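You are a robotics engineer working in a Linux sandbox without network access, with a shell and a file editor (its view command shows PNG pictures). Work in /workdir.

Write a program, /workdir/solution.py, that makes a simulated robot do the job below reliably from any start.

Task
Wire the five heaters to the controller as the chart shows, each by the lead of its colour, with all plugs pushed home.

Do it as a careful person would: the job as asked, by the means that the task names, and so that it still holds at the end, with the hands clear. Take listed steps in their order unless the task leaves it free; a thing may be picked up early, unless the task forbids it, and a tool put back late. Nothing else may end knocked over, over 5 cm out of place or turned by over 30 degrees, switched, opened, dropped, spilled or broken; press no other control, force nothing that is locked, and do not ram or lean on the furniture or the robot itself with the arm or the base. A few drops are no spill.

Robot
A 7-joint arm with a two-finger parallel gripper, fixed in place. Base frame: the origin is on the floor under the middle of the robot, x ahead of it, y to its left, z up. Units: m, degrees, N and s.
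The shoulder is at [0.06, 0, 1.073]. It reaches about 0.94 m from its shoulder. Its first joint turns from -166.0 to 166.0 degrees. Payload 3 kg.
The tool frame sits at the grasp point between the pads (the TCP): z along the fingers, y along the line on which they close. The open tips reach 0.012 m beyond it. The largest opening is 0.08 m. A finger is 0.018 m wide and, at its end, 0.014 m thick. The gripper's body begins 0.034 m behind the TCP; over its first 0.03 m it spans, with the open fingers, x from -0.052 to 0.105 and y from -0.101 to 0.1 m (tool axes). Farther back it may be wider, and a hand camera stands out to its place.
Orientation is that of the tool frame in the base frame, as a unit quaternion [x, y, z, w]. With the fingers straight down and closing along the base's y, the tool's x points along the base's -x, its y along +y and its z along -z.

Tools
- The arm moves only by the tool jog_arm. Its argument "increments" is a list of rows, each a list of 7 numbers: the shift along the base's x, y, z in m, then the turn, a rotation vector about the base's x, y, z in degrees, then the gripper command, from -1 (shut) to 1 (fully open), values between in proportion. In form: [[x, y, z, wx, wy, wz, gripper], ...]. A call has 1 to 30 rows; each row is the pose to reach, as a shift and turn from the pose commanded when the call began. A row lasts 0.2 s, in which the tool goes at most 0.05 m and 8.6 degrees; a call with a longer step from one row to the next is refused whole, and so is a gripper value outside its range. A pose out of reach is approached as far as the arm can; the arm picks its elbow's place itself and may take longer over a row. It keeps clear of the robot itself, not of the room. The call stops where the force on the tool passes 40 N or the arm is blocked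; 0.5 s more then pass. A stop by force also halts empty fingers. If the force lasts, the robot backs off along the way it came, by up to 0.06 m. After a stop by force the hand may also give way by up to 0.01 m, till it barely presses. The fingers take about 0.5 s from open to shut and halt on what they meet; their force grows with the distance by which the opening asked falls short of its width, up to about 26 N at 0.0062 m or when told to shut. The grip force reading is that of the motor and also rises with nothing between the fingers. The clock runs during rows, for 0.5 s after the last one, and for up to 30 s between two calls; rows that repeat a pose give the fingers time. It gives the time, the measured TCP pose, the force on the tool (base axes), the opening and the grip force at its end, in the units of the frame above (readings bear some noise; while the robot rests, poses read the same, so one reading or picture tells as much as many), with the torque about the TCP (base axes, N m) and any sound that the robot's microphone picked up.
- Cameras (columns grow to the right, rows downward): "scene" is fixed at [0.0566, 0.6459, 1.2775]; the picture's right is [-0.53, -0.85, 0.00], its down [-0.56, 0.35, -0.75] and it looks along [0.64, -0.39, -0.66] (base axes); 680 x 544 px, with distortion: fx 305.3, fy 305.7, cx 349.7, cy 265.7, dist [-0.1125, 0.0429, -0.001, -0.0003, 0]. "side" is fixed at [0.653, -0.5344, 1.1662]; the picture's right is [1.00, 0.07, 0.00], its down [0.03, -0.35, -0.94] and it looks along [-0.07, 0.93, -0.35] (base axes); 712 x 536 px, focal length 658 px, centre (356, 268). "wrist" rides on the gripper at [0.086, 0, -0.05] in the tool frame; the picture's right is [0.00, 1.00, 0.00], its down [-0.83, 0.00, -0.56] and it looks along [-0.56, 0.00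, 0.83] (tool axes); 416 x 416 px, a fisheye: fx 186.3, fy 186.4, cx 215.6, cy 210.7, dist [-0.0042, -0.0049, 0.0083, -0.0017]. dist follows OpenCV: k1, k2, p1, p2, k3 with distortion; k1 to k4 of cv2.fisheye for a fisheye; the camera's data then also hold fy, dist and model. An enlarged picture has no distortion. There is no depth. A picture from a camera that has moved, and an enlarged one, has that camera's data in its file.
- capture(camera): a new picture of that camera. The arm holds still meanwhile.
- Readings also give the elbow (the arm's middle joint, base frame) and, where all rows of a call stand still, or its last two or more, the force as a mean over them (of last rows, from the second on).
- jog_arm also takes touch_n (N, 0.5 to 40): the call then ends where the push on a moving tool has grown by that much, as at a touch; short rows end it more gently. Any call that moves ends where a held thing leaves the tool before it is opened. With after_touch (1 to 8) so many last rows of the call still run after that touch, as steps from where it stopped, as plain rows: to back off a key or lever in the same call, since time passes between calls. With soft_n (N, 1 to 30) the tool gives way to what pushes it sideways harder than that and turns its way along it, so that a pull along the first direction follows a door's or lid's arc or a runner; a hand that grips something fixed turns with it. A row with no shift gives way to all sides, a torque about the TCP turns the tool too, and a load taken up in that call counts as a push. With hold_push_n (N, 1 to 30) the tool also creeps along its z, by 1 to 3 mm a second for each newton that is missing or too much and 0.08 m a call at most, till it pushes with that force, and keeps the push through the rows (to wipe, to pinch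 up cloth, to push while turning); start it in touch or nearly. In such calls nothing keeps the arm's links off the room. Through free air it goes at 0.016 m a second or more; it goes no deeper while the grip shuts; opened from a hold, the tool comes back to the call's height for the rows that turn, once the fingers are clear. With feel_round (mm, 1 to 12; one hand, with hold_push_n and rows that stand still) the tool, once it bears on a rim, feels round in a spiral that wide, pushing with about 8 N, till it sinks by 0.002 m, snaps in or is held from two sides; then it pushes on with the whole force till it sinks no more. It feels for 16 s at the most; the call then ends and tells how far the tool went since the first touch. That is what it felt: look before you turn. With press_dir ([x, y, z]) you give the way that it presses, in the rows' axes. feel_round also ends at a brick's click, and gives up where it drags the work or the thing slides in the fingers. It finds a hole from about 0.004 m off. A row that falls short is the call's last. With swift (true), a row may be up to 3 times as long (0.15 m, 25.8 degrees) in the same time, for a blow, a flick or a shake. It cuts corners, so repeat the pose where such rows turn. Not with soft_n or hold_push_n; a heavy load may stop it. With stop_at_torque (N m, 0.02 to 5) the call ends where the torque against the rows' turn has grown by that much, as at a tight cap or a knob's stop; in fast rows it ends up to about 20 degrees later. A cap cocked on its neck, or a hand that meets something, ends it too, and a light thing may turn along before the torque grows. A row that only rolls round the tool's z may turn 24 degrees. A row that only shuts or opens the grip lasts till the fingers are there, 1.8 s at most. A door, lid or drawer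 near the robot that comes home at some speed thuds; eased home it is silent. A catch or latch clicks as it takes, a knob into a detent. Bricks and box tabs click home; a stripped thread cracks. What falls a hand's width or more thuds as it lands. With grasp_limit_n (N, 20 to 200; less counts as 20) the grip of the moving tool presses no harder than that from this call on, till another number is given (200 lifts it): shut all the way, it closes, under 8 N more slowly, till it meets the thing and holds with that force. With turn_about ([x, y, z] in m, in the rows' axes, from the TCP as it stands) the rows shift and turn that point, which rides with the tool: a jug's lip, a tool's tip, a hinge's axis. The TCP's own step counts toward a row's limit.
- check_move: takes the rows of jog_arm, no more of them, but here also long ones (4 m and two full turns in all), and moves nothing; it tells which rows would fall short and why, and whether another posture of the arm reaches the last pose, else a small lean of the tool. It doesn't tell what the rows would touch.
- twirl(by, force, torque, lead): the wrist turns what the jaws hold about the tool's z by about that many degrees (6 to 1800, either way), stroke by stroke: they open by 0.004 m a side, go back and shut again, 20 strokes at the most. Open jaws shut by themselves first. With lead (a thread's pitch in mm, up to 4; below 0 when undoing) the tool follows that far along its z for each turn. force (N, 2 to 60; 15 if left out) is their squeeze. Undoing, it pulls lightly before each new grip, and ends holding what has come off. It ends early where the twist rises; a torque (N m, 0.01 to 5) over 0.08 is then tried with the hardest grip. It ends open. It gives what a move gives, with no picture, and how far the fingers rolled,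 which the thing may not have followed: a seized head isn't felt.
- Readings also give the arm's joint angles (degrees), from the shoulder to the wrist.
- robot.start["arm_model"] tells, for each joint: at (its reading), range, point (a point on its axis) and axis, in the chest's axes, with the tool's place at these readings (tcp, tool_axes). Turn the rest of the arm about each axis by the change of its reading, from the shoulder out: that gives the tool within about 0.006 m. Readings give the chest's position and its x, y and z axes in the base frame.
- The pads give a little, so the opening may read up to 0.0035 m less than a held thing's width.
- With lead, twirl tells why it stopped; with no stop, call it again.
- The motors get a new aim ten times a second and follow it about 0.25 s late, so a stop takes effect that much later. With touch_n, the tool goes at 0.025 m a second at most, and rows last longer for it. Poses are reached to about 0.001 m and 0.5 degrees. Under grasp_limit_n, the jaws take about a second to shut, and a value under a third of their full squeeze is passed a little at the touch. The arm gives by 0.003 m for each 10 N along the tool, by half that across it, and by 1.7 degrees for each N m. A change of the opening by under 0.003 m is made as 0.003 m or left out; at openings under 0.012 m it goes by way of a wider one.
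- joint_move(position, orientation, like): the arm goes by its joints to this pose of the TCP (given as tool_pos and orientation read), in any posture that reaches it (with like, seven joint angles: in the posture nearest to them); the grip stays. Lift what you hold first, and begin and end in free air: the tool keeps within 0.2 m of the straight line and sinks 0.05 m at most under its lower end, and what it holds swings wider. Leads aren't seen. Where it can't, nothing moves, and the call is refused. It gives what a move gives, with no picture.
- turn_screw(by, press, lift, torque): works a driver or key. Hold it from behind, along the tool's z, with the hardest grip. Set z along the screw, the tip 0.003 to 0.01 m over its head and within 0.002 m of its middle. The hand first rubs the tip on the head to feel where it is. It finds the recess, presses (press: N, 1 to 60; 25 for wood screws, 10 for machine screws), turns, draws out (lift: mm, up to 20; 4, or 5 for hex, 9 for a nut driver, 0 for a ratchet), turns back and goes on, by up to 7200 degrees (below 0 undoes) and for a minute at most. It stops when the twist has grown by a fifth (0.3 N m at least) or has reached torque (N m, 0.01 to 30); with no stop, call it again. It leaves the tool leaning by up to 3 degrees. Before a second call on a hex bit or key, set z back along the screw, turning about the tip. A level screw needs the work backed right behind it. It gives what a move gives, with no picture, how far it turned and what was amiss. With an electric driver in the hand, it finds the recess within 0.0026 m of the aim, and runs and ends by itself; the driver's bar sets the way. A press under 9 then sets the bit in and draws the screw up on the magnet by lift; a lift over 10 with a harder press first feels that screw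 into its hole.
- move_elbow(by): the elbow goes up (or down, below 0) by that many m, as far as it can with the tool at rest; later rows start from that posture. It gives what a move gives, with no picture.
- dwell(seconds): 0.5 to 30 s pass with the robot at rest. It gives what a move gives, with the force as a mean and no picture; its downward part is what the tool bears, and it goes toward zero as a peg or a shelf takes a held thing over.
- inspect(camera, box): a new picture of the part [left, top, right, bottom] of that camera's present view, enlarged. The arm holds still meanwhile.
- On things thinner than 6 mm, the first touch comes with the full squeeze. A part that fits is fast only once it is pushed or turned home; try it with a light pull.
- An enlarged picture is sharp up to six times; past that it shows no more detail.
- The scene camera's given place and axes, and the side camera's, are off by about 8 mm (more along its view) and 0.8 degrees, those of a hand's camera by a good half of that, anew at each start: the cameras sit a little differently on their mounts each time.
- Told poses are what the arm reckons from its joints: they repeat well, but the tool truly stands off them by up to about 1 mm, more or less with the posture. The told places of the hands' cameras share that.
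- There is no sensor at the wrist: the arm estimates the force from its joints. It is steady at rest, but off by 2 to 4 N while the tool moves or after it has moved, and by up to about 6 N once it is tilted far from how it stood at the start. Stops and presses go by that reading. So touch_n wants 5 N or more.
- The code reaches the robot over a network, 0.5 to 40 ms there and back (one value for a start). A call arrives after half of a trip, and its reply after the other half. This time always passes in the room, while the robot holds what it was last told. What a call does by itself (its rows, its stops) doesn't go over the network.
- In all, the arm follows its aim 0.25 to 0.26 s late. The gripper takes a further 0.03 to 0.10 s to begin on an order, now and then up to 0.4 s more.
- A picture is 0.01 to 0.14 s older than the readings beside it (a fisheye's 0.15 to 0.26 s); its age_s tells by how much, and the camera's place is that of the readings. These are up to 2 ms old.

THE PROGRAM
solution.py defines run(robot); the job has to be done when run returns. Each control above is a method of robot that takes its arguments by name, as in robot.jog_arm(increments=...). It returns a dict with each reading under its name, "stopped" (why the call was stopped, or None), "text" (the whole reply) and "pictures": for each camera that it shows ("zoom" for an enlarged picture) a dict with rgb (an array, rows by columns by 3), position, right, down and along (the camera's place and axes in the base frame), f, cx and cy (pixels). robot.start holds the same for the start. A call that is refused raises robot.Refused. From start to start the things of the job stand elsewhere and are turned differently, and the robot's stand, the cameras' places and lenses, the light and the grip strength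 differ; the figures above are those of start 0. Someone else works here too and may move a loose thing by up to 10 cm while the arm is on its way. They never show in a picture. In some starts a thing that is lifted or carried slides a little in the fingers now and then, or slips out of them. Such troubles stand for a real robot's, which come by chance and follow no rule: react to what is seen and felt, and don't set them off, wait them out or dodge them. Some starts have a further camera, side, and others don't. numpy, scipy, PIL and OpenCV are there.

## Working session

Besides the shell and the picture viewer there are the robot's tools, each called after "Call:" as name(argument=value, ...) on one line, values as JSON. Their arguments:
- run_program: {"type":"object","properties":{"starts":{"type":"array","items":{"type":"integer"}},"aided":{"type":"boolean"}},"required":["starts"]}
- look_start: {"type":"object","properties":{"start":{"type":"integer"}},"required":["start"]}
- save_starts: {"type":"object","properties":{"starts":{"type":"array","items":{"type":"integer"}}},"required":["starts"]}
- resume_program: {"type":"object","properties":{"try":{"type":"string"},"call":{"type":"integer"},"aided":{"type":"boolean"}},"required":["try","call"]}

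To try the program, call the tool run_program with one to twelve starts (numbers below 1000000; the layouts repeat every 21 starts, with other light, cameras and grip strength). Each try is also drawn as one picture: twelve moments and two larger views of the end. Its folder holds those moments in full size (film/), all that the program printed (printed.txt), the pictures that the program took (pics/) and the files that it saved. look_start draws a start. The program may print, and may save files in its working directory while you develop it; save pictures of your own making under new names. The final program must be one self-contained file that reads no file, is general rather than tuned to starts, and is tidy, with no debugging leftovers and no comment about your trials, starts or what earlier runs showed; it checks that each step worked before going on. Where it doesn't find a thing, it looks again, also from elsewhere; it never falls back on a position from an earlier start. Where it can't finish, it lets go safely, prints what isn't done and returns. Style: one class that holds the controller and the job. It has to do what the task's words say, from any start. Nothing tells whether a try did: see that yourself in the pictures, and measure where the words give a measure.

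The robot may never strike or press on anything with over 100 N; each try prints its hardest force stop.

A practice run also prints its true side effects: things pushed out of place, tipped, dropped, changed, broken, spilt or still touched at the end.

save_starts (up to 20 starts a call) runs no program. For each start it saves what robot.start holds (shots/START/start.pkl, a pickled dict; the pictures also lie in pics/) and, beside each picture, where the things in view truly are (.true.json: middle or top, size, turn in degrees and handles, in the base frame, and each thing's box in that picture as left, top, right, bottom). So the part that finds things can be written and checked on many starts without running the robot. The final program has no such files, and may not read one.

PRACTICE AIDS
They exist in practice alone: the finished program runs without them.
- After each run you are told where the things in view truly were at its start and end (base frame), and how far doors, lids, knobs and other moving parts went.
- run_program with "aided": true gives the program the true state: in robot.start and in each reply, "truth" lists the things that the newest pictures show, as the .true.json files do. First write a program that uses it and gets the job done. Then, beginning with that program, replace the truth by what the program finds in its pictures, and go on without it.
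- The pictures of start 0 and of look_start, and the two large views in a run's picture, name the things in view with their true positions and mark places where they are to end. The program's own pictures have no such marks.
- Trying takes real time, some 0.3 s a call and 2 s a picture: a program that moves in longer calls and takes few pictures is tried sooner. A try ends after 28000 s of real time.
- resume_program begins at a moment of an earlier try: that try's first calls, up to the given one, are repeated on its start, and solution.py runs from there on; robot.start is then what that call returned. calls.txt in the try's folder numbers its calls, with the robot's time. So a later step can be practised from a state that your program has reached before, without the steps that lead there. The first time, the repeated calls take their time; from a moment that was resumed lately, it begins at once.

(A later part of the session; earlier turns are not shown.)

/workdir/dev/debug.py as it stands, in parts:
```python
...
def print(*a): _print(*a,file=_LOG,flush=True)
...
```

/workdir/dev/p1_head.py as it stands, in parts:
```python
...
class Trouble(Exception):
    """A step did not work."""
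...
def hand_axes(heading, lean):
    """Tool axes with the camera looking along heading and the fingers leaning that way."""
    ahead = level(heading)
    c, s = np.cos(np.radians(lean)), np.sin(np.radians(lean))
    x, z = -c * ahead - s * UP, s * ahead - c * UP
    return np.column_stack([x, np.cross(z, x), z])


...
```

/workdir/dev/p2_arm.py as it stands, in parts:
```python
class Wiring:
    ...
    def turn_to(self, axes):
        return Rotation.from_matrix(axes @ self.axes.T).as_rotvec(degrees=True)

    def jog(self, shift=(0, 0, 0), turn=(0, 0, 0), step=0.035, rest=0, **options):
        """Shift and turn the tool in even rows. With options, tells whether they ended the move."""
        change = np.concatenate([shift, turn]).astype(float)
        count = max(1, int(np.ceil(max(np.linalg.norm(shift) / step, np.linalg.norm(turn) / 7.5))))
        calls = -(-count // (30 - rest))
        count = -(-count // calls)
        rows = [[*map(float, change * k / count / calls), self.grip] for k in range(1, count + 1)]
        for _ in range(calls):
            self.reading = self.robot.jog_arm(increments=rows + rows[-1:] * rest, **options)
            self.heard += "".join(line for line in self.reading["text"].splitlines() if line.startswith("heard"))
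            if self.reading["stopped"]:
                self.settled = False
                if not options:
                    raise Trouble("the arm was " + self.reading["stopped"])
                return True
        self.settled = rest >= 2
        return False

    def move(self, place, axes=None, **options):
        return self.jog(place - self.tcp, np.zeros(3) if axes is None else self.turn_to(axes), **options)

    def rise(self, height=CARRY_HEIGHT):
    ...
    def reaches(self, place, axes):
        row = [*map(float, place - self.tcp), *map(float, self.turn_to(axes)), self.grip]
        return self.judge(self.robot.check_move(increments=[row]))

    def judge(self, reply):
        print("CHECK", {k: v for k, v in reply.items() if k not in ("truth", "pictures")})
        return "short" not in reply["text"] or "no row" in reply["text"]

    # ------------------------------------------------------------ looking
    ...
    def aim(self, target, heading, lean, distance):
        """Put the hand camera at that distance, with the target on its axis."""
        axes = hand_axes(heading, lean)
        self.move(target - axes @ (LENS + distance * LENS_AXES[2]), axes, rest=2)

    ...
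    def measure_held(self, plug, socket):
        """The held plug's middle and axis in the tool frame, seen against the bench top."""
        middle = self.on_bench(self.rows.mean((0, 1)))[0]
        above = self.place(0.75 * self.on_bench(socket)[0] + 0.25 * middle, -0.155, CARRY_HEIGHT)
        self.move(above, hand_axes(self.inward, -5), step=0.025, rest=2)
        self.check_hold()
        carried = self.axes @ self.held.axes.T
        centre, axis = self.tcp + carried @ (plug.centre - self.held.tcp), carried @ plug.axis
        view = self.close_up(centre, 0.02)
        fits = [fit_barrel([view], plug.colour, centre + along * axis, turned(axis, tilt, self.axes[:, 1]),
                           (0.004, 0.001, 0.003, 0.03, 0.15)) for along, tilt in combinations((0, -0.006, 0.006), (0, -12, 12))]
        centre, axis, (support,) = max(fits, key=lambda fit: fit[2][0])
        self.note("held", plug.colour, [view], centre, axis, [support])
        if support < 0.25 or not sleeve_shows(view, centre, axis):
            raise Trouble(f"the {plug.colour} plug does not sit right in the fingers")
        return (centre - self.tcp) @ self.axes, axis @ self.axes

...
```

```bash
        for _ in range(50):
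            if len(self.seated) == len(self.sockets):
                self.check_row(1)
                self.check_row(0)
                if len(self.seated) == len(self.sockets):
                    return
            self.look_over_bench()
            end, action = self.choose()
            try:
                action()
                if end not in self.seated:
                    self.setbacks[end] = 0
            except Trouble as trouble:
                print(f"Trying again: {trouble}.")
                self.setbacks[end] += 1
                self.free_hand()
        raise Trouble("too many attempts failed")

    def run(self):
        self.survey()
        self.wire()
EOF
sed -i 's/^import itertools$/import itertools\nfrom collections import Counter\nfrom functools import partial/' dev/p1_head.py
cat > dev/debug.py <<'EOF'

import pickle, time, traceback
np.set_printoptions(precision=4, suppress=True, linewidth=200)
_print=print
_LOG=open('log.txt','w')
def print(*a): _print(*a,file=_LOG,flush=True)
class Spy:
    def __init__(s, robot):
        s.r=robot; s.start=robot.start; s.Refused=robot.Refused; s.n=0; s.log=[]; s.last=robot.start; s.tag=''; s.truth=None; s.verbose=True
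    def __getattr__(s, name):
        def call(**kw):
            r=getattr(s.r,name)(**kw); s.n+=1
            if r.get('truth'): s.truth=r['truth']
            if 'tool_pos' in r: s.last=r
            for c,p in r.get('pictures',{}).items():
                p=dict(p); p['rgb']=cv2.imencode('.png',p['rgb'])[1]
                s.log.append(dict(n=s.n,tag=s.tag,pic=p,truth=r.get('truth'),box=kw.get('box'),**{k:s.last[k] for k in ('tool_pos','orientation','finger_gap','joint angles','clock')}))
            if name=='jog_arm' and s.verbose:
                o={k:v for k,v in kw.items() if k not in('increments','press_dir')}
                j=s.job; b=(lambda p:j.on_bench(p)) if j.origin is not None else (lambda p:p)
                d=b(np.array(kw['increments'][-1][:3]))-b(np.zeros(3)); F=b(np.array(r['contact_force']))-b(np.zeros(3))
                print(f"   #{s.n} t{r['clock']} d{(d*1000).round(1).tolist()} w{np.round(kw['increments'][-1][3:6]).astype(int).tolist()} {o or ''} p{(b(np.array(r['tool_pos']))*1000).round(1).tolist()} F{F.round().astype(int).tolist()} g{r['finger_gap']} q{np.round(r['joint angles']).astype(int).tolist()}", [l[:150] for l in r['text'].split('\n')[12:] if not l.startswith(('chest','joints allow','truth','elbow'))] or '')
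            return r
        return call
class Dev(Wiring):
    def __init__(s,spy):
        super().__init__(spy); spy.job=s; s.notes=[]; s.tiles=[]; s.maps=[]; s.events=[]; s.states={}
    def pl(s,p): return f"{p.colour}{getattr(p,'end',(0,''))[1]} {(s.on_bench(p.centre)*1000).round().astype(int).tolist()} {angle_between(s.inward,p.axis):.0f}"
    def tile(s,im,txt):
        cv2.putText(im,txt,(2,12),0,0.42,(255,0,255),1); s.tiles.append(im)
    def note(s,kind,*a):
        n=s.robot.n
        if kind in('close','held','home'):
            col,views,c,ax,sup=a[:5]
            extra=f"tool {((c-s.tcp)@s.axes*1000).round(1)} pitch {np.degrees(np.arctan2(-(ax@s.axes)[0],(ax@s.axes)[2])):.1f} yaw {np.degrees((ax@s.axes)[1]):.1f}" if kind=='held' else f"at {(s.on_bench(c)*1000).round(1)} yaw {angle_between(s.inward,ax):.1f} pitch {np.degrees(ax[2]):.1f}"
            print(kind,n,col,extra,'sup',np.round(sup,2),'sleeve',sleeve_shows(views[0],c,ax),*[round(x*1000,1) for x in a[5:]])
            s.tile(draw_fit(views[0],col,c,ax,1.6,200),f"{n} {kind} {sup[0]:.2f}")
            s.notes.append((kind,n,col,c,ax,sup))
        elif kind=='socket':
            view,so,px,lean=a
            print(kind,n,None if px is None else ((s.on_bench(on_plane(view,px,so,s.inward))-s.on_bench(so))*1000).round(1),'lean',round(lean,1))
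            im=cv2.convertScaleAbs(view.rgb[...,::-1].copy(),alpha=1.4)
            if px is not None: cv2.circle(im,tuple(np.round(px).astype(int)),4,(255,0,255),-1)
            s.tile(cv2.rotate(cv2.resize(im,(200,200),interpolation=cv2.INTER_AREA),cv2.ROTATE_180),f"{n} socket")
        elif kind=='shift':
            print(kind,n,s.pl(a[0]),a[1].kind,round(a[1].cost,2),'->',s.pl(a[2])); s.events.append(f"{n}:shift-{a[1].kind[:3]}-{a[0].colour}{a[0].end[1]}")
        elif kind=='grip': print(kind,n,s.pl(a[0]),'gap',a[1].gap,'cost',round(a[1].cost,2),'up',round((a[1].tcp-a[0].centre)[2]*1000,1))
        elif kind=='push': print(kind,n,round(a[0]*1000,1),a[1])
        else: print(kind,n,*a)
    def look_over_bench(s):
        s.states[s.robot.n]=pickle.dumps({k:(vars(v) if k=='edges' and v else v) for k,v in vars(s).items() if k in('mount','origin','right','inward','rows','ground','edges','sockets','seated','setbacks')})
        print('=== look from call',s.robot.n,'seated',len(s.seated)); v=s.robot.verbose
        super().look_over_bench()
        sc=s.scene; print('plugs',' | '.join(s.pl(p) for p in sc.plugs))
        st=np.array(sorted(sc.views)); near=np.abs(s.on_bench(sc.points[0])[:,:1]-st).argmin(1)
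        im=np.concatenate([rectify(sc.views[x],sc.points[:,near==k])[0] for k,x in enumerate(st)],1)
        im=cv2.convertScaleAbs(im[...,::-1],alpha=190/s.ground.max())
        xy=lambda P:tuple(((s.on_bench(P)-s.on_bench(sc.points[0,0]))[:2]*1000).astype(int))
        for p in sc.plugs: cv2.line(im,xy(p.centre+.02*p.axis),xy(p.centre+.06*p.axis),(255,0,255),1)
        im=im[::-1].copy(); cv2.putText(im,str(s.robot.n),(4,24),0,0.9,(255,0,255),2); s.maps.append(im)
    def free_hand(s):
        s.events.append(f"{s.robot.n}:{sys.exc_info()[1]}"[:60]); super().free_hand()
import sys
def sheet(ims,cols,name,k=1):
    if not ims: return
    H,W=ims[0].shape[:2]; o=np.zeros((-(-len(ims)//cols)*H,cols*W,3),np.uint8)
    for i,m in enumerate(ims): o[i//cols*H:i//cols*H+H,i%cols*W:i%cols*W+W]=m
    cv2.imwrite(name,cv2.resize(o,None,fx=k,fy=k,interpolation=cv2.INTER_AREA),[cv2.IMWRITE_JPEG_QUALITY,88])
def run(robot):
    spy=Spy(robot); t=time.time()
    if 'STATE' in globals():
        r=robot.dwell(seconds=0.5); r['pictures']=robot.capture(camera='wrist')['pictures']; spy.start=spy.last=r
    job=Dev(spy)
    try:
        if 'STATE' in globals():
            vars(job).update(pickle.loads(STATE)); job.edges=job.edges and Record(**job.edges); job.grip=r['finger_gap']/.04-1; job.survey=lambda:None
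        job.run()
    except Exception: _print(traceback.format_exc()[-700:])
    _print('real',round(time.time()-t),'cpu',round(time.process_time()),'seated',len(job.seated),job.events)
    sheet(job.tiles,8,'tiles.jpg'); sheet(job.maps,2,'maps.jpg',0.75)
    pickle.dump(dict(log=spy.log,states=job.states,notes=job.notes,state={k:v for k,v in vars(job).items() if k in('mount','origin','right','inward','rows','ground','sockets')}),open('log.pkl','wb'))
EOF
cat > dev/build.sh <<'EOF'
#!/bin/bash
# build.sh [run call]: development build, optionally carrying the state of an earlier try at a call
cd /workdir
cat dev/p1_head.py dev/p1b_chart.py dev/p1c_plugs.py dev/p2_arm.py dev/fitshow.py dev/debug.py > solution.py
if [ -n "$1" ]; then python -c "
import pickle
print('STATE=',repr(pickle.load(open('runs/$1/log.pkl','rb'))['states'][$2]))" >> solution.py; fi
python -m pyflakes solution.py 2>/dev/null | head; python -c "compile(open('solution.py').read(),'s','exec')"
EOF
chmod +x dev/build.sh; dev/build.sh; wc -l solution.py
cat > dev/x8.py <<'EOF'
def run(robot):
    j=Wiring(robot)
    for p,h,l in (([0.6,0.2,0.75],[1,1,0],23),([0.96,-0.05,0.75],[1,-1,0],23),([0.5,0.2,0.75],[-1,-0.8,0],23)):
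        j.reaches(np.array(p),hand_axes(h,l))
    try: j.move(np.array([1.0,0.0,1.1]))
    except Trouble as t: print('T',t)
    print(j.reading['stopped'],j.reading['text'])
    j.jog([-0.05,0,0]); print(j.tcp)
EOF
cat dev/p1_head.py dev/p1b_chart.py dev/p1c_plugs.py dev/p2_arm.py dev/x8.py > solution.py
```

```text
1180 solution.py
```

Call:
run_program(starts=[0], aided=true)

```text
start 0: the program ran to its end; ended at 5 s after 5 calls; force stops 0; side effects: none; picture: runs/012_start0/film.png
truly, at the start (base frame, m): red lead middle [0.465, 0.365, 0.733]; red plug middle [0.253, 0.568, 0.737], turned -134.0 degrees; red plug middle [0.68, 0.164, 0.737], turned 47.0 degrees; yellow lead middle [0.551, 0.434, 0.733]; yellow plug middle [0.318, 0.611, 0.737], turned -128.0 degrees; yellow plug middle [0.795, 0.272, 0.737], turned 52.0 degrees; blue lead middle [0.554, 0.222, 0.733]; blue plug middle [0.34, 0.424, 0.737], turned 48.0 degrees; blue plug middle [0.768, 0.021, 0.737], turned 49.0 degrees; green lead middle [0.656, 0.336, 0.733]; green plug middle [0.455, 0.547, 0.737], turned 51.0 degrees; green plug middle [0.862, 0.131, 0.737], turned -136.0 degrees; black lead middle [0.585, 0.289, 0.733]; black plug middle [0.371, 0.491, 0.737], turned -134.0 degrees; black plug middle [0.801, 0.09, 0.737], turned 47.0 degrees
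truly, at the end (base frame, m): red lead middle [0.465, 0.365, 0.733]; red plug middle [0.253, 0.568, 0.737], turned -134.0 degrees; red plug middle [0.68, 0.164, 0.737], turned 47.0 degrees; yellow lead middle [0.551, 0.434, 0.733]; yellow plug middle [0.318, 0.611, 0.737], turned -128.0 degrees; yellow plug middle [0.795, 0.272, 0.737], turned 52.0 degrees; blue lead middle [0.554, 0.222, 0.733]; blue plug middle [0.34, 0.424, 0.737], turned 48.0 degrees; blue plug middle [0.768, 0.021, 0.737], turned 49.0 degrees; green lead middle [0.656, 0.336, 0.733]; green plug middle [0.455, 0.547, 0.737], turned 51.0 degrees; green plug middle [0.862, 0.131, 0.737], turned -136.0 degrees; black lead middle [0.585, 0.289, 0.733]; black plug middle [0.371, 0.491, 0.737], turned -134.0 degrees; black plug middle [0.801, 0.09, 0.737], turned 47.0 degrees; blue sample cup middle [0.924, -0.101, 0.758], turned -45.0 degrees
CHECK {'stopped': None, 'text': 'every row is in reach', 'every row is in reach': ''}
CHECK {'stopped': None, 'text': 'would fall short: row 1 (row 1: the arm is stretched; short by 0.064 m and 4.0 degrees; no clear posture reaches the last pose from here)', 'would fall short': 'row 1 (row 1: the arm is stretched; short by 0.064 m and 4.0 degrees; no clear posture reaches the last pose from here)'}
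CHECK {'stopped': None, 'text': 'would fall short: row 1 (row 1: joint 2, 7 at its end (1 is at the shoulder); short by 0.01 m and 4.0 degrees; another posture of the arm reaches the last pose)', 'would fall short': 'row 1 (row 1: joint 2, 7 at its end (1 is at the shoulder); short by 0.01 m and 4.0 degrees; another posture of the arm reaches the last pose)'}
None clock: 3.7
tool_pos: [0.828, 0.0538, 1.0953]
orientation: [0.0, 1.0, -0.001, 0.0]
contact_force: [-1.1, 0.7, 0.6]
wrist_torque: [-0.06, -0.17, -0.13]
finger_gap: 0.08
gripper_force: 0.1
joint angles: [5.9, 56.3, -6.3, 27.7, 5.2, 96.1, 2.9]
elbow: [0.368, 0.023, 1.1798]
out of reach, approached as far as the arm can: row 14 (row 14: the arm is stretched; short by 0.013 m and 0.0 degrees)
joints allow a turn about the tool's z of: [120.0, -210.0]
chest position: [-0.0, -0.0001, 1.073]
chest axes: [[1.0, -0.0001, 0.0], [0.0001, 1.0, 0.0], [0.0, 0.0, 1.0]]
[0.7776 0.0541 1.0955]
```

```bash
cd /workdir; python - <<'EOF'
s=open('dev/p2_arm.py').read()
s=s.replace('''        return self.judge(self.robot.check_move(increments=[row]))

    def judge(self, reply):
        print("CHECK", {k: v for k, v in reply.items() if k not in ("truth", "pictures")})
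        return "short" not in reply["text"] or "no row" in reply["text"]
''','''        return "would fall short" not in self.robot.check_move(increments=[row])["text"]
''')
s=s.replace('''        self.settled = rest >= 2
        return False

    def move(self, place, axes=None, **options):
        return self.jog(place - self.tcp, np.zeros(3) if axes is None else self.turn_to(axes), **options)
''','''        self.settled = rest >= 2 and "out of reach" not in self.reading["text"]
        return False

    def move(self, place, axes, within=0.005, **options):
        touched = self.jog(place - self.tcp, self.turn_to(axes), **options)
        if not touched and np.linalg.norm(place - self.tcp) > within:
            raise Trouble("the arm fell short")
''')
s=s.replace("LENS_AXES[2]), axes, rest=2)","LENS_AXES[2]), axes, within=0.15, rest=2)")
s=s.replace("hand_axes(self.inward, -5), step=0.025, rest=2)","hand_axes(self.inward, -5), within=0.05, step=0.025, rest=2)")
open('dev/p2_arm.py','w').write(s)
EOF
dev/build.sh
```

```text
(no output)
```

Call:
run_program(starts=[0,5])

```text
start 0: the program ran to its end; ended at 1074 s after 761 calls; force stops 0; side effects: none; picture: runs/013_start0/film.png
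truly, at the start (base frame, m): red lead middle [0.465, 0.365, 0.733]; red plug middle [0.253, 0.568, 0.737], turned -134.0 degrees; red plug middle [0.68, 0.164, 0.737], turned 47.0 degrees; yellow lead middle [0.551, 0.434, 0.733]; yellow plug middle [0.318, 0.611, 0.737], turned -128.0 degrees; yellow plug middle [0.795, 0.272, 0.737], turned 52.0 degrees; blue lead middle [0.554, 0.222, 0.733]; blue plug middle [0.34, 0.424, 0.737], turned 48.0 degrees; blue plug middle [0.768, 0.021, 0.737], turned 49.0 degrees; green lead middle [0.656, 0.336, 0.733]; green plug middle [0.455, 0.547, 0.737], turned 51.0 degrees; green plug middle [0.862, 0.131, 0.737], turned -136.0 degrees; black lead middle [0.585, 0.289, 0.733]; black plug middle [0.371, 0.491, 0.737], turned -134.0 degrees; black plug middle [0.801, 0.09, 0.737], turned 47.0 degrees
truly, at the end (base frame, m): red lead middle [0.533, 0.397, 0.742]; red plug middle [0.478, 0.612, 0.766], turned -43.0 degrees; red plug middle [0.742, 0.349, 0.76], turned 136.0 degrees; yellow lead middle [0.58, 0.369, 0.747]; yellow plug middle [0.513, 0.577, 0.766], turned 135.0 degrees; yellow plug middle [0.783, 0.308, 0.76], turned -46.0 degrees; blue lead middle [0.538, 0.345, 0.742]; blue plug middle [0.549, 0.542, 0.766], turned -42.0 degrees; blue plug middle [0.701, 0.39, 0.76], turned -47.0 degrees; green lead middle [0.639, 0.323, 0.741]; green plug middle [0.584, 0.506, 0.766], turned -43.0 degrees; green plug middle [0.864, 0.226, 0.76], turned -47.0 degrees; black lead middle [0.62, 0.28, 0.742]; black plug middle [0.619, 0.471, 0.766], turned -45.0 degrees; black plug middle [0.824, 0.267, 0.76], turned 137.0 degrees
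real 1840 cpu 40 seated 10 ['54:shift-len-yellow1', '81:shift-len-green0', '107:shift-len-yellow1', '136:shift-len-green1', '161:shift-len-green1', '281:the yellow plug does not sit right in the fingers', '424:shift-len-green1', '469:shift-len-green0', '474:the arm fell short', '489:the green plug is not where it was seen', '516:the yellow plug does not sit right in the fingers', '557:shift-len-yellow0', '593:the yellow plug does not sit right in the fingers', '626:the yellow plug does not sit right in the fingers', '641:shift-len-yellow0', '677:the yellow plug does not sit right in the fingers', '716:shift-len-green0']

start 5: the program ran to its end; ended at 70 s after 57 calls; force stops 0; side effects: none; picture: runs/013_start5/film.png
truly, at the start (base frame, m): red lead middle [0.433, 0.299, 0.733]; red plug middle [0.234, 0.515, 0.737], turned -138.0 degrees; red plug middle [0.635, 0.085, 0.737], turned 43.0 degrees; yellow lead middle [0.516, 0.291, 0.733]; yellow plug middle [0.306, 0.497, 0.737], turned -136.0 degrees; yellow plug middle [0.726, 0.085, 0.737], turned 100.0 degrees; blue lead middle [0.494, 0.179, 0.733]; blue plug middle [0.263, 0.359, 0.737], turned 51.0 degrees; blue plug middle [0.714, -0.011, 0.737], turned -134.0 degrees; green lead middle [0.606, 0.321, 0.733]; green plug middle [0.396, 0.526, 0.737], turned 46.0 degrees; green plug middle [0.814, 0.113, 0.737], turned -135.0 degrees; black lead middle [0.405, 0.258, 0.733]; black plug middle [0.208, 0.475, 0.737], turned -137.0 degrees; black plug middle [0.612, 0.053, 0.737], turned 56.0 degrees
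truly, at the end (base frame, m): red lead middle [0.433, 0.299, 0.733]; red plug middle [0.234, 0.515, 0.737], turned -138.0 degrees; red plug middle [0.635, 0.085, 0.737], turned 43.0 degrees; yellow lead middle [0.516, 0.291, 0.733]; yellow plug middle [0.306, 0.497, 0.737], turned -136.0 degrees; yellow plug middle [0.726, 0.085, 0.737], turned 100.0 degrees; blue lead middle [0.494, 0.179, 0.733]; blue plug middle [0.263, 0.359, 0.737], turned 51.0 degrees; blue plug middle [0.714, -0.011, 0.737], turned -134.0 degrees; green lead middle [0.606, 0.321, 0.733]; green plug middle [0.396, 0.526, 0.737], turned 46.0 degrees; green plug middle [0.814, 0.113, 0.737], turned -135.0 degrees; black lead middle [0.405, 0.258, 0.733]; black plug middle [0.208, 0.475, 0.737], turned -137.0 degrees; black plug middle [0.612, 0.053, 0.737], turned 56.0 degrees
Traceback (most recent call last):
  File "solution.py", line 1174, in run
    job.run()
    ~~~~~~~^^
  File "solution.py", line 1088, in run
    self.survey()
    ~~~~~~~~~~~^^
  File "solution.py", line 694, in survey
    return self.read_chart(aside or 0)
           ~~~~~~~~~~~~~~~^^^^^^^^^^^^
  File "solution.py", line 686, in read_chart
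    for colour, k in zip(colours, pair_up(printed[side], labels[side]))}
                                  ~~~~~~~^^^^^^^^^^^^^^^^^^^^^^^^^^^^^
  File "solution.py", line 311, in pair_up
    raise Trouble("the chart and the labels could not be matched")
<run_path>.Trouble: the chart and the labels could not be matched

real 68 cpu 6 seated 0 []
```

```bash
cd /workdir; grep -v '^   #' runs/013_start0/log.txt | grep -v '^plugs\|^===' | cut -c1-140
```

```text
close 53 yellow at [354.3 -22.3   7.3] yaw -85.1 pitch 1.6 sup [0.98 0.95] sleeve True
shift 54 yellow1 [354, -22, 7] -85 lengthwise 1.67 -> yellow1 [354, -115, 7] -85
close 80 green at [-62.2 -65.7   6.9] yaw 87.1 pitch -0.6 sup [0.96 0.67] sleeve True
shift 81 green0 [-62, -66, 7] 87 lengthwise 1.1 -> green0 [-22, -127, 7] 87
close 106 yellow at [ 358.2 -111.9    6.9] yaw -102.1 pitch -0.7 sup [0.97 0.87] sleeve True
shift 107 yellow1 [358, -112, 7] -102 lengthwise 1.21 -> yellow1 [258, -127, 7] -102
close 135 green at [516.2 -72.    8.5] yaw -93.6 pitch 4.1 sup [0.96 0.83] sleeve True
shift 136 green1 [516, -72, 9] -94 lengthwise 1.18 -> green1 [436, -115, 7] -94
close 160 green at [ 443.  -113.5    7.7] yaw -129.6 pitch 3.3 sup [0.94 0.93] sleeve True
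shift 161 green1 [443, -113, 8] -130 lengthwise 1.65 -> green1 [403, -127, 7] -110
close 185 yellow at [ 260.2 -128.     6.6] yaw -110.0 pitch -1.6 sup [0.76 0.92] sleeve True
grip 186 yellow1 [260, -128, 7] -110 gap 0.028 cost 0.12 up 8.6
held 192 yellow tool [-2.  -0.2  9.2] pitch 68.8 yaw -0.7 sup [0.68] sleeve True
socket 194 [-0.   0.  -0.7] lean 21.2
push 198 24.4 
held 202 yellow tool [-1.6 -0.3  9. ] pitch 68.4 yaw -0.3 sup [0.66] sleeve True
socket 204 [-0.1  0.  -0.9] lean 21.6
push 209 32.2 heard: snap
close 225 blue at [ -54.9 -235.8    7.3] yaw 91.5 pitch -2.8 sup [0.88 0.93] sleeve True
grip 226 blue0 [-55, -236, 7] 92 gap 0.028 cost 0.12 up 8.6
held 232 blue tool [-1.7 -0.2 10.6] pitch 70.0 yaw 0.1 sup [0.77] sleeve True
socket 234 [-0.1 -0.  -0.6] lean 20.0
push 238 25.1 
held 242 blue tool [-1.7 -0.4 10.3] pitch 70.7 yaw 0.0 sup [0.78] sleeve True
socket 244 [-0.1 -0.  -0.6] lean 19.3
push 248 32.5 heard: snap
close 263 yellow at [-171.7 -125.9    7.3] yaw 90.3 pitch -2.3 sup [0.75 0.91] sleeve True
grip 264 yellow0 [-172, -126, 7] 90 gap 0.028 cost 0.12 up 8.6
held 270 yellow tool [-0.9 -1.2 13.6] pitch 57.8 yaw -2.9 sup [0.59] sleeve True
socket 272 None lean 32.1
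push 277 39.1 
held 281 yellow tool [-6.5 -0.5 23.2] pitch 62.9 yaw -0.4 sup [0.37] sleeve False
Trying again: the yellow plug does not sit right in the fingers.
close 299 black at [ 488.4 -148.1    7.4] yaw -85.3 pitch -1.7 sup [0.83 0.9 ] sleeve True
grip 300 black1 [488, -148, 7] -85 gap 0.028 cost 0.12 up 8.6
held 306 black tool [-2.  -0.2 10.2] pitch 68.5 yaw -0.0 sup [0.55] sleeve True
socket 308 [-0.2  0.  -1.5] lean 21.5
push 312 33.6 heard: snap
close 326 red at [ 350.5 -181.4    7.3] yaw -87.4 pitch -1.4 sup [0.88 0.84] sleeve True
grip 327 red1 [351, -181, 7] -87 gap 0.028 cost 0.12 up 8.6
held 333 red tool [-0.9 -0.4  8.8] pitch 68.4 yaw -0.4 sup [0.81] sleeve True
socket 335 [-0.4  0.  -1. ] lean 21.6
push 339 29.1 
held 343 red tool [-1.2  0.   8.8] pitch 68.3 yaw -0.2 sup [0.81] sleeve True
socket 345 [-0.4  0.  -0.8] lean 21.7
push 349 30.2 
held 353 red tool [-0.9  0.2  8.7] pitch 68.2 yaw -0.1 sup [0.81] sleeve True
socket 355 [-0.4  0.  -0.9] lean 21.8
push 359 31.6 heard: snap
close 372 blue at [ 465.9 -222.1    7.2] yaw -89.3 pitch -1.7 sup [0.84 0.99] sleeve True
grip 373 blue1 [466, -222, 7] -89 gap 0.028 cost 0.12 up 8.6
held 379 blue tool [-2.7 -0.3  9.9] pitch 68.9 yaw -0.4 sup [0.74] sleeve True
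socket 381 [-0.4  0.  -1. ] lean 21.1
push 386 32.1 heard: snap
close 398 red at [-186.3 -197.2    6.3] yaw 88.2 pitch -1.8 sup [0.89 0.98] sleeve True
grip 399 red0 [-186, -197, 6] 88 gap 0.028 cost 0.12 up 8.6
held 405 red tool [-1.9 -0.2  7.7] pitch 68.7 yaw 0.6 sup [0.71] sleeve True
socket 407 [ 0.   0.  -0.7] lean 21.3
push 411 32.1 heard: snap
close 423 green at [ 399.7 -139.     6.7] yaw -159.3 pitch 0.5 sup [0.96 0.92] sleeve True
shift 424 green1 [400, -139, 7] -159 lengthwise 2.11 -> green1 [440, -127, 7] -99
close 443 green at [ 442.9 -129.     6.7] yaw -109.2 pitch -1.3 sup [0.79 0.91] sleeve True
grip 444 green1 [443, -129, 7] -109 gap 0.028 cost 0.12 up 8.6
held 450 green tool [-2.  -0.3  8.7] pitch 69.2 yaw -0.3 sup [0.79] sleeve True
socket 452 [ 0.2  0.  -1. ] lean 20.8
push 456 32.2 heard: snap
close 468 green at [ -67.3 -140.2    6.3] yaw 112.3 pitch -0.1 sup [0.91 0.88] sleeve True
shift 469 green0 [-67, -140, 6] 112 lengthwise 2.37 -> green0 [-107, -127, 7] 92
Trying again: the arm fell short.
close 489 green at [ -81.4 -134.5    6.1] yaw -82.7 pitch -0.3 sup [0.67 0.88] sleeve False
Trying again: the green plug is not where it was seen.
close 498 yellow at [ -15.5 -139.8    9.5] yaw -97.3 pitch -10.3 sup [0.71 0.65] sleeve True
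grip 499 yellow0 [-16, -140, 10] -97 gap 0.028 cost 1.12 up 12.0
held 505 yellow tool [-0.5 -1.  15.7] pitch 57.0 yaw -2.7 sup [0.7] sleeve True
socket 507 None lean 32.9
push 512 37.8 
held 516 yellow tool [-6.7  0.1 27.3] pitch 69.0 yaw 3.1 sup [0.34] sleeve False
Trying again: the yellow plug does not sit right in the fingers.
close 531 black at [ -83.6 -169.9    6.4] yaw 89.5 pitch -1.3 sup [0.82 0.83] sleeve True
grip 532 black0 [-84, -170, 6] 90 gap 0.022 cost 0.36 up 8.6
held 538 black tool [-2.7 -0.4  9.3] pitch 69.5 yaw 0.0 sup [0.52] sleeve True
socket 540 [-0.   0.  -0.5] lean 20.5
push 545 34.0 heard: snap
close 556 yellow at [  51.2 -127.3    8.5] yaw -67.4 pitch -5.8 sup [1.   0.98] sleeve True
shift 557 yellow0 [51, -127, 9] -67 lengthwise 1.78 -> yellow0 [-9, -187, 7] -67
close 575 yellow at [ -40.  -164.4    8.3] yaw -8.3 pitch 5.9 sup [0.76 0.95] sleeve True
grip 576 yellow0 [-40, -164, 8] -8 gap 0.028 cost 0.12 up 8.2
held 582 yellow tool [ 0.7 -0.8  9.3] pitch 59.6 yaw -2.6 sup [0.55] sleeve True
socket 584 None lean 30.4
push 589 35.6 
held 593 yellow tool [-4.5 -0.1 22. ] pitch 55.1 yaw 0.7 sup [0.29] sleeve False
Trying again: the yellow plug does not sit right in the fingers.
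close 608 yellow at [  20.  -164.1   12. ] yaw -104.9 pitch 7.8 sup [0.8  0.87] sleeve True
grip 609 yellow0 [20, -164, 12] -105 gap 0.028 cost 1.12 up 11.1
held 615 yellow tool [ 1.4 -0.9 14.4] pitch 59.4 yaw -2.8 sup [0.56] sleeve True
socket 617 None lean 30.5
push 622 37.1 
held 626 yellow tool [-6.5  0.5 24.9] pitch 71.9 yaw 3.1 sup [0.37] sleeve False
Trying again: the yellow plug does not sit right in the fingers.
close 640 yellow at [  42.6 -175.     9.4] yaw -121.0 pitch -8.6 sup [0.89 0.83] sleeve True
shift 641 yellow0 [43, -175, 9] -121 lengthwise 1.56 -> yellow0 [-17, -187, 7] -101
close 659 yellow at [ -23.5 -177.2    7.5] yaw -78.6 pitch -1.2 sup [0.85 0.82] sleeve True
grip 660 yellow0 [-23, -177, 7] -79 gap 0.028 cost 0.12 up 8.6
held 666 yellow tool [ 0.4 -0.9 11.3] pitch 58.9 yaw -2.7 sup [0.61] sleeve True
socket 668 None lean 31.0
push 673 36.9 
held 677 yellow tool [-5.7 -0.3 19.6] pitch 65.6 yaw -0.5 sup [0.3] sleeve False
Trying again: the yellow plug does not sit right in the fingers.
close 691 yellow at [  47.6 -165.     9. ] yaw -105.8 pitch -6.3 sup [0.76 0.81] sleeve True
grip 692 yellow0 [48, -165, 9] -106 gap 0.028 cost 1.12 up 11.8
held 698 yellow tool [-1.  -0.2 13. ] pitch 69.0 yaw 0.6 sup [0.53] sleeve True
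socket 700 [-0.6 -0.   0.1] lean 21.0
push 704 34.0 heard: snap
close 715 green at [ -81.9 -132.     7.5] yaw 95.9 pitch -1.7 sup [0.96 0.84] sleeve True
shift 716 green0 [-82, -132, 7] 96 lengthwise 1.6 -> green0 [-82, -175, 7] 96
close 734 green at [ -74.9 -172.9    7.3] yaw 100.3 pitch -2.7 sup [0.8  0.91] sleeve True
grip 735 green0 [-75, -173, 7] 100 gap 0.028 cost 0.12 up 8.6
held 741 green tool [-2.2 -0.3  9.1] pitch 70.5 yaw 0.2 sup [0.82] sleeve True
socket 743 [-0.4  0.   0.1] lean 19.5
push 747 32.0 heard: snap
home 751 black at [388.7 -12.6  27.1] yaw -0.2 pitch 0.0 sup [0.62] sleeve True 3.0
home 752 yellow at [330.1 -13.3  27.7] yaw -0.1 pitch -0.2 sup [0.88] sleeve True 2.4
home 753 blue at [213.1 -13.4  28.1] yaw 0.5 pitch -0.0 sup [0.88] sleeve True 2.2
home 754 green at [446.8 -13.6  28.1] yaw -0.6 pitch 0.2 sup [0.8] sleeve True 1.9
home 755 red at [271.6 -13.2  27.2] yaw 0.2 pitch -0.0 sup [0.9] sleeve True 2.4
home 757 yellow at [-50.  -11.9  35.9] yaw 5.8 pitch -21.3 sup [0.69] sleeve False 4.1
home 758 green at [ 50.2 -13.5  33.3] yaw -0.2 pitch 0.0 sup [0.73] sleeve True 2.5
home 759 red at [-101.6  -13.4   33.4] yaw 0.3 pitch 0.1 sup [0.86] sleeve True 2.6
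home 760 black at [100.8 -13.5  33.3] yaw -0.0 pitch -0.1 sup [0.63] sleeve True 2.6
home 761 blue at [ -0.3 -13.5  33.3] yaw 0.2 pitch -0.1 sup [0.86] sleeve True 2.5
```

View /workdir/runs/013_start0/tiles.jpg

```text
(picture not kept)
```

View /workdir/runs/013_start0/maps.jpg

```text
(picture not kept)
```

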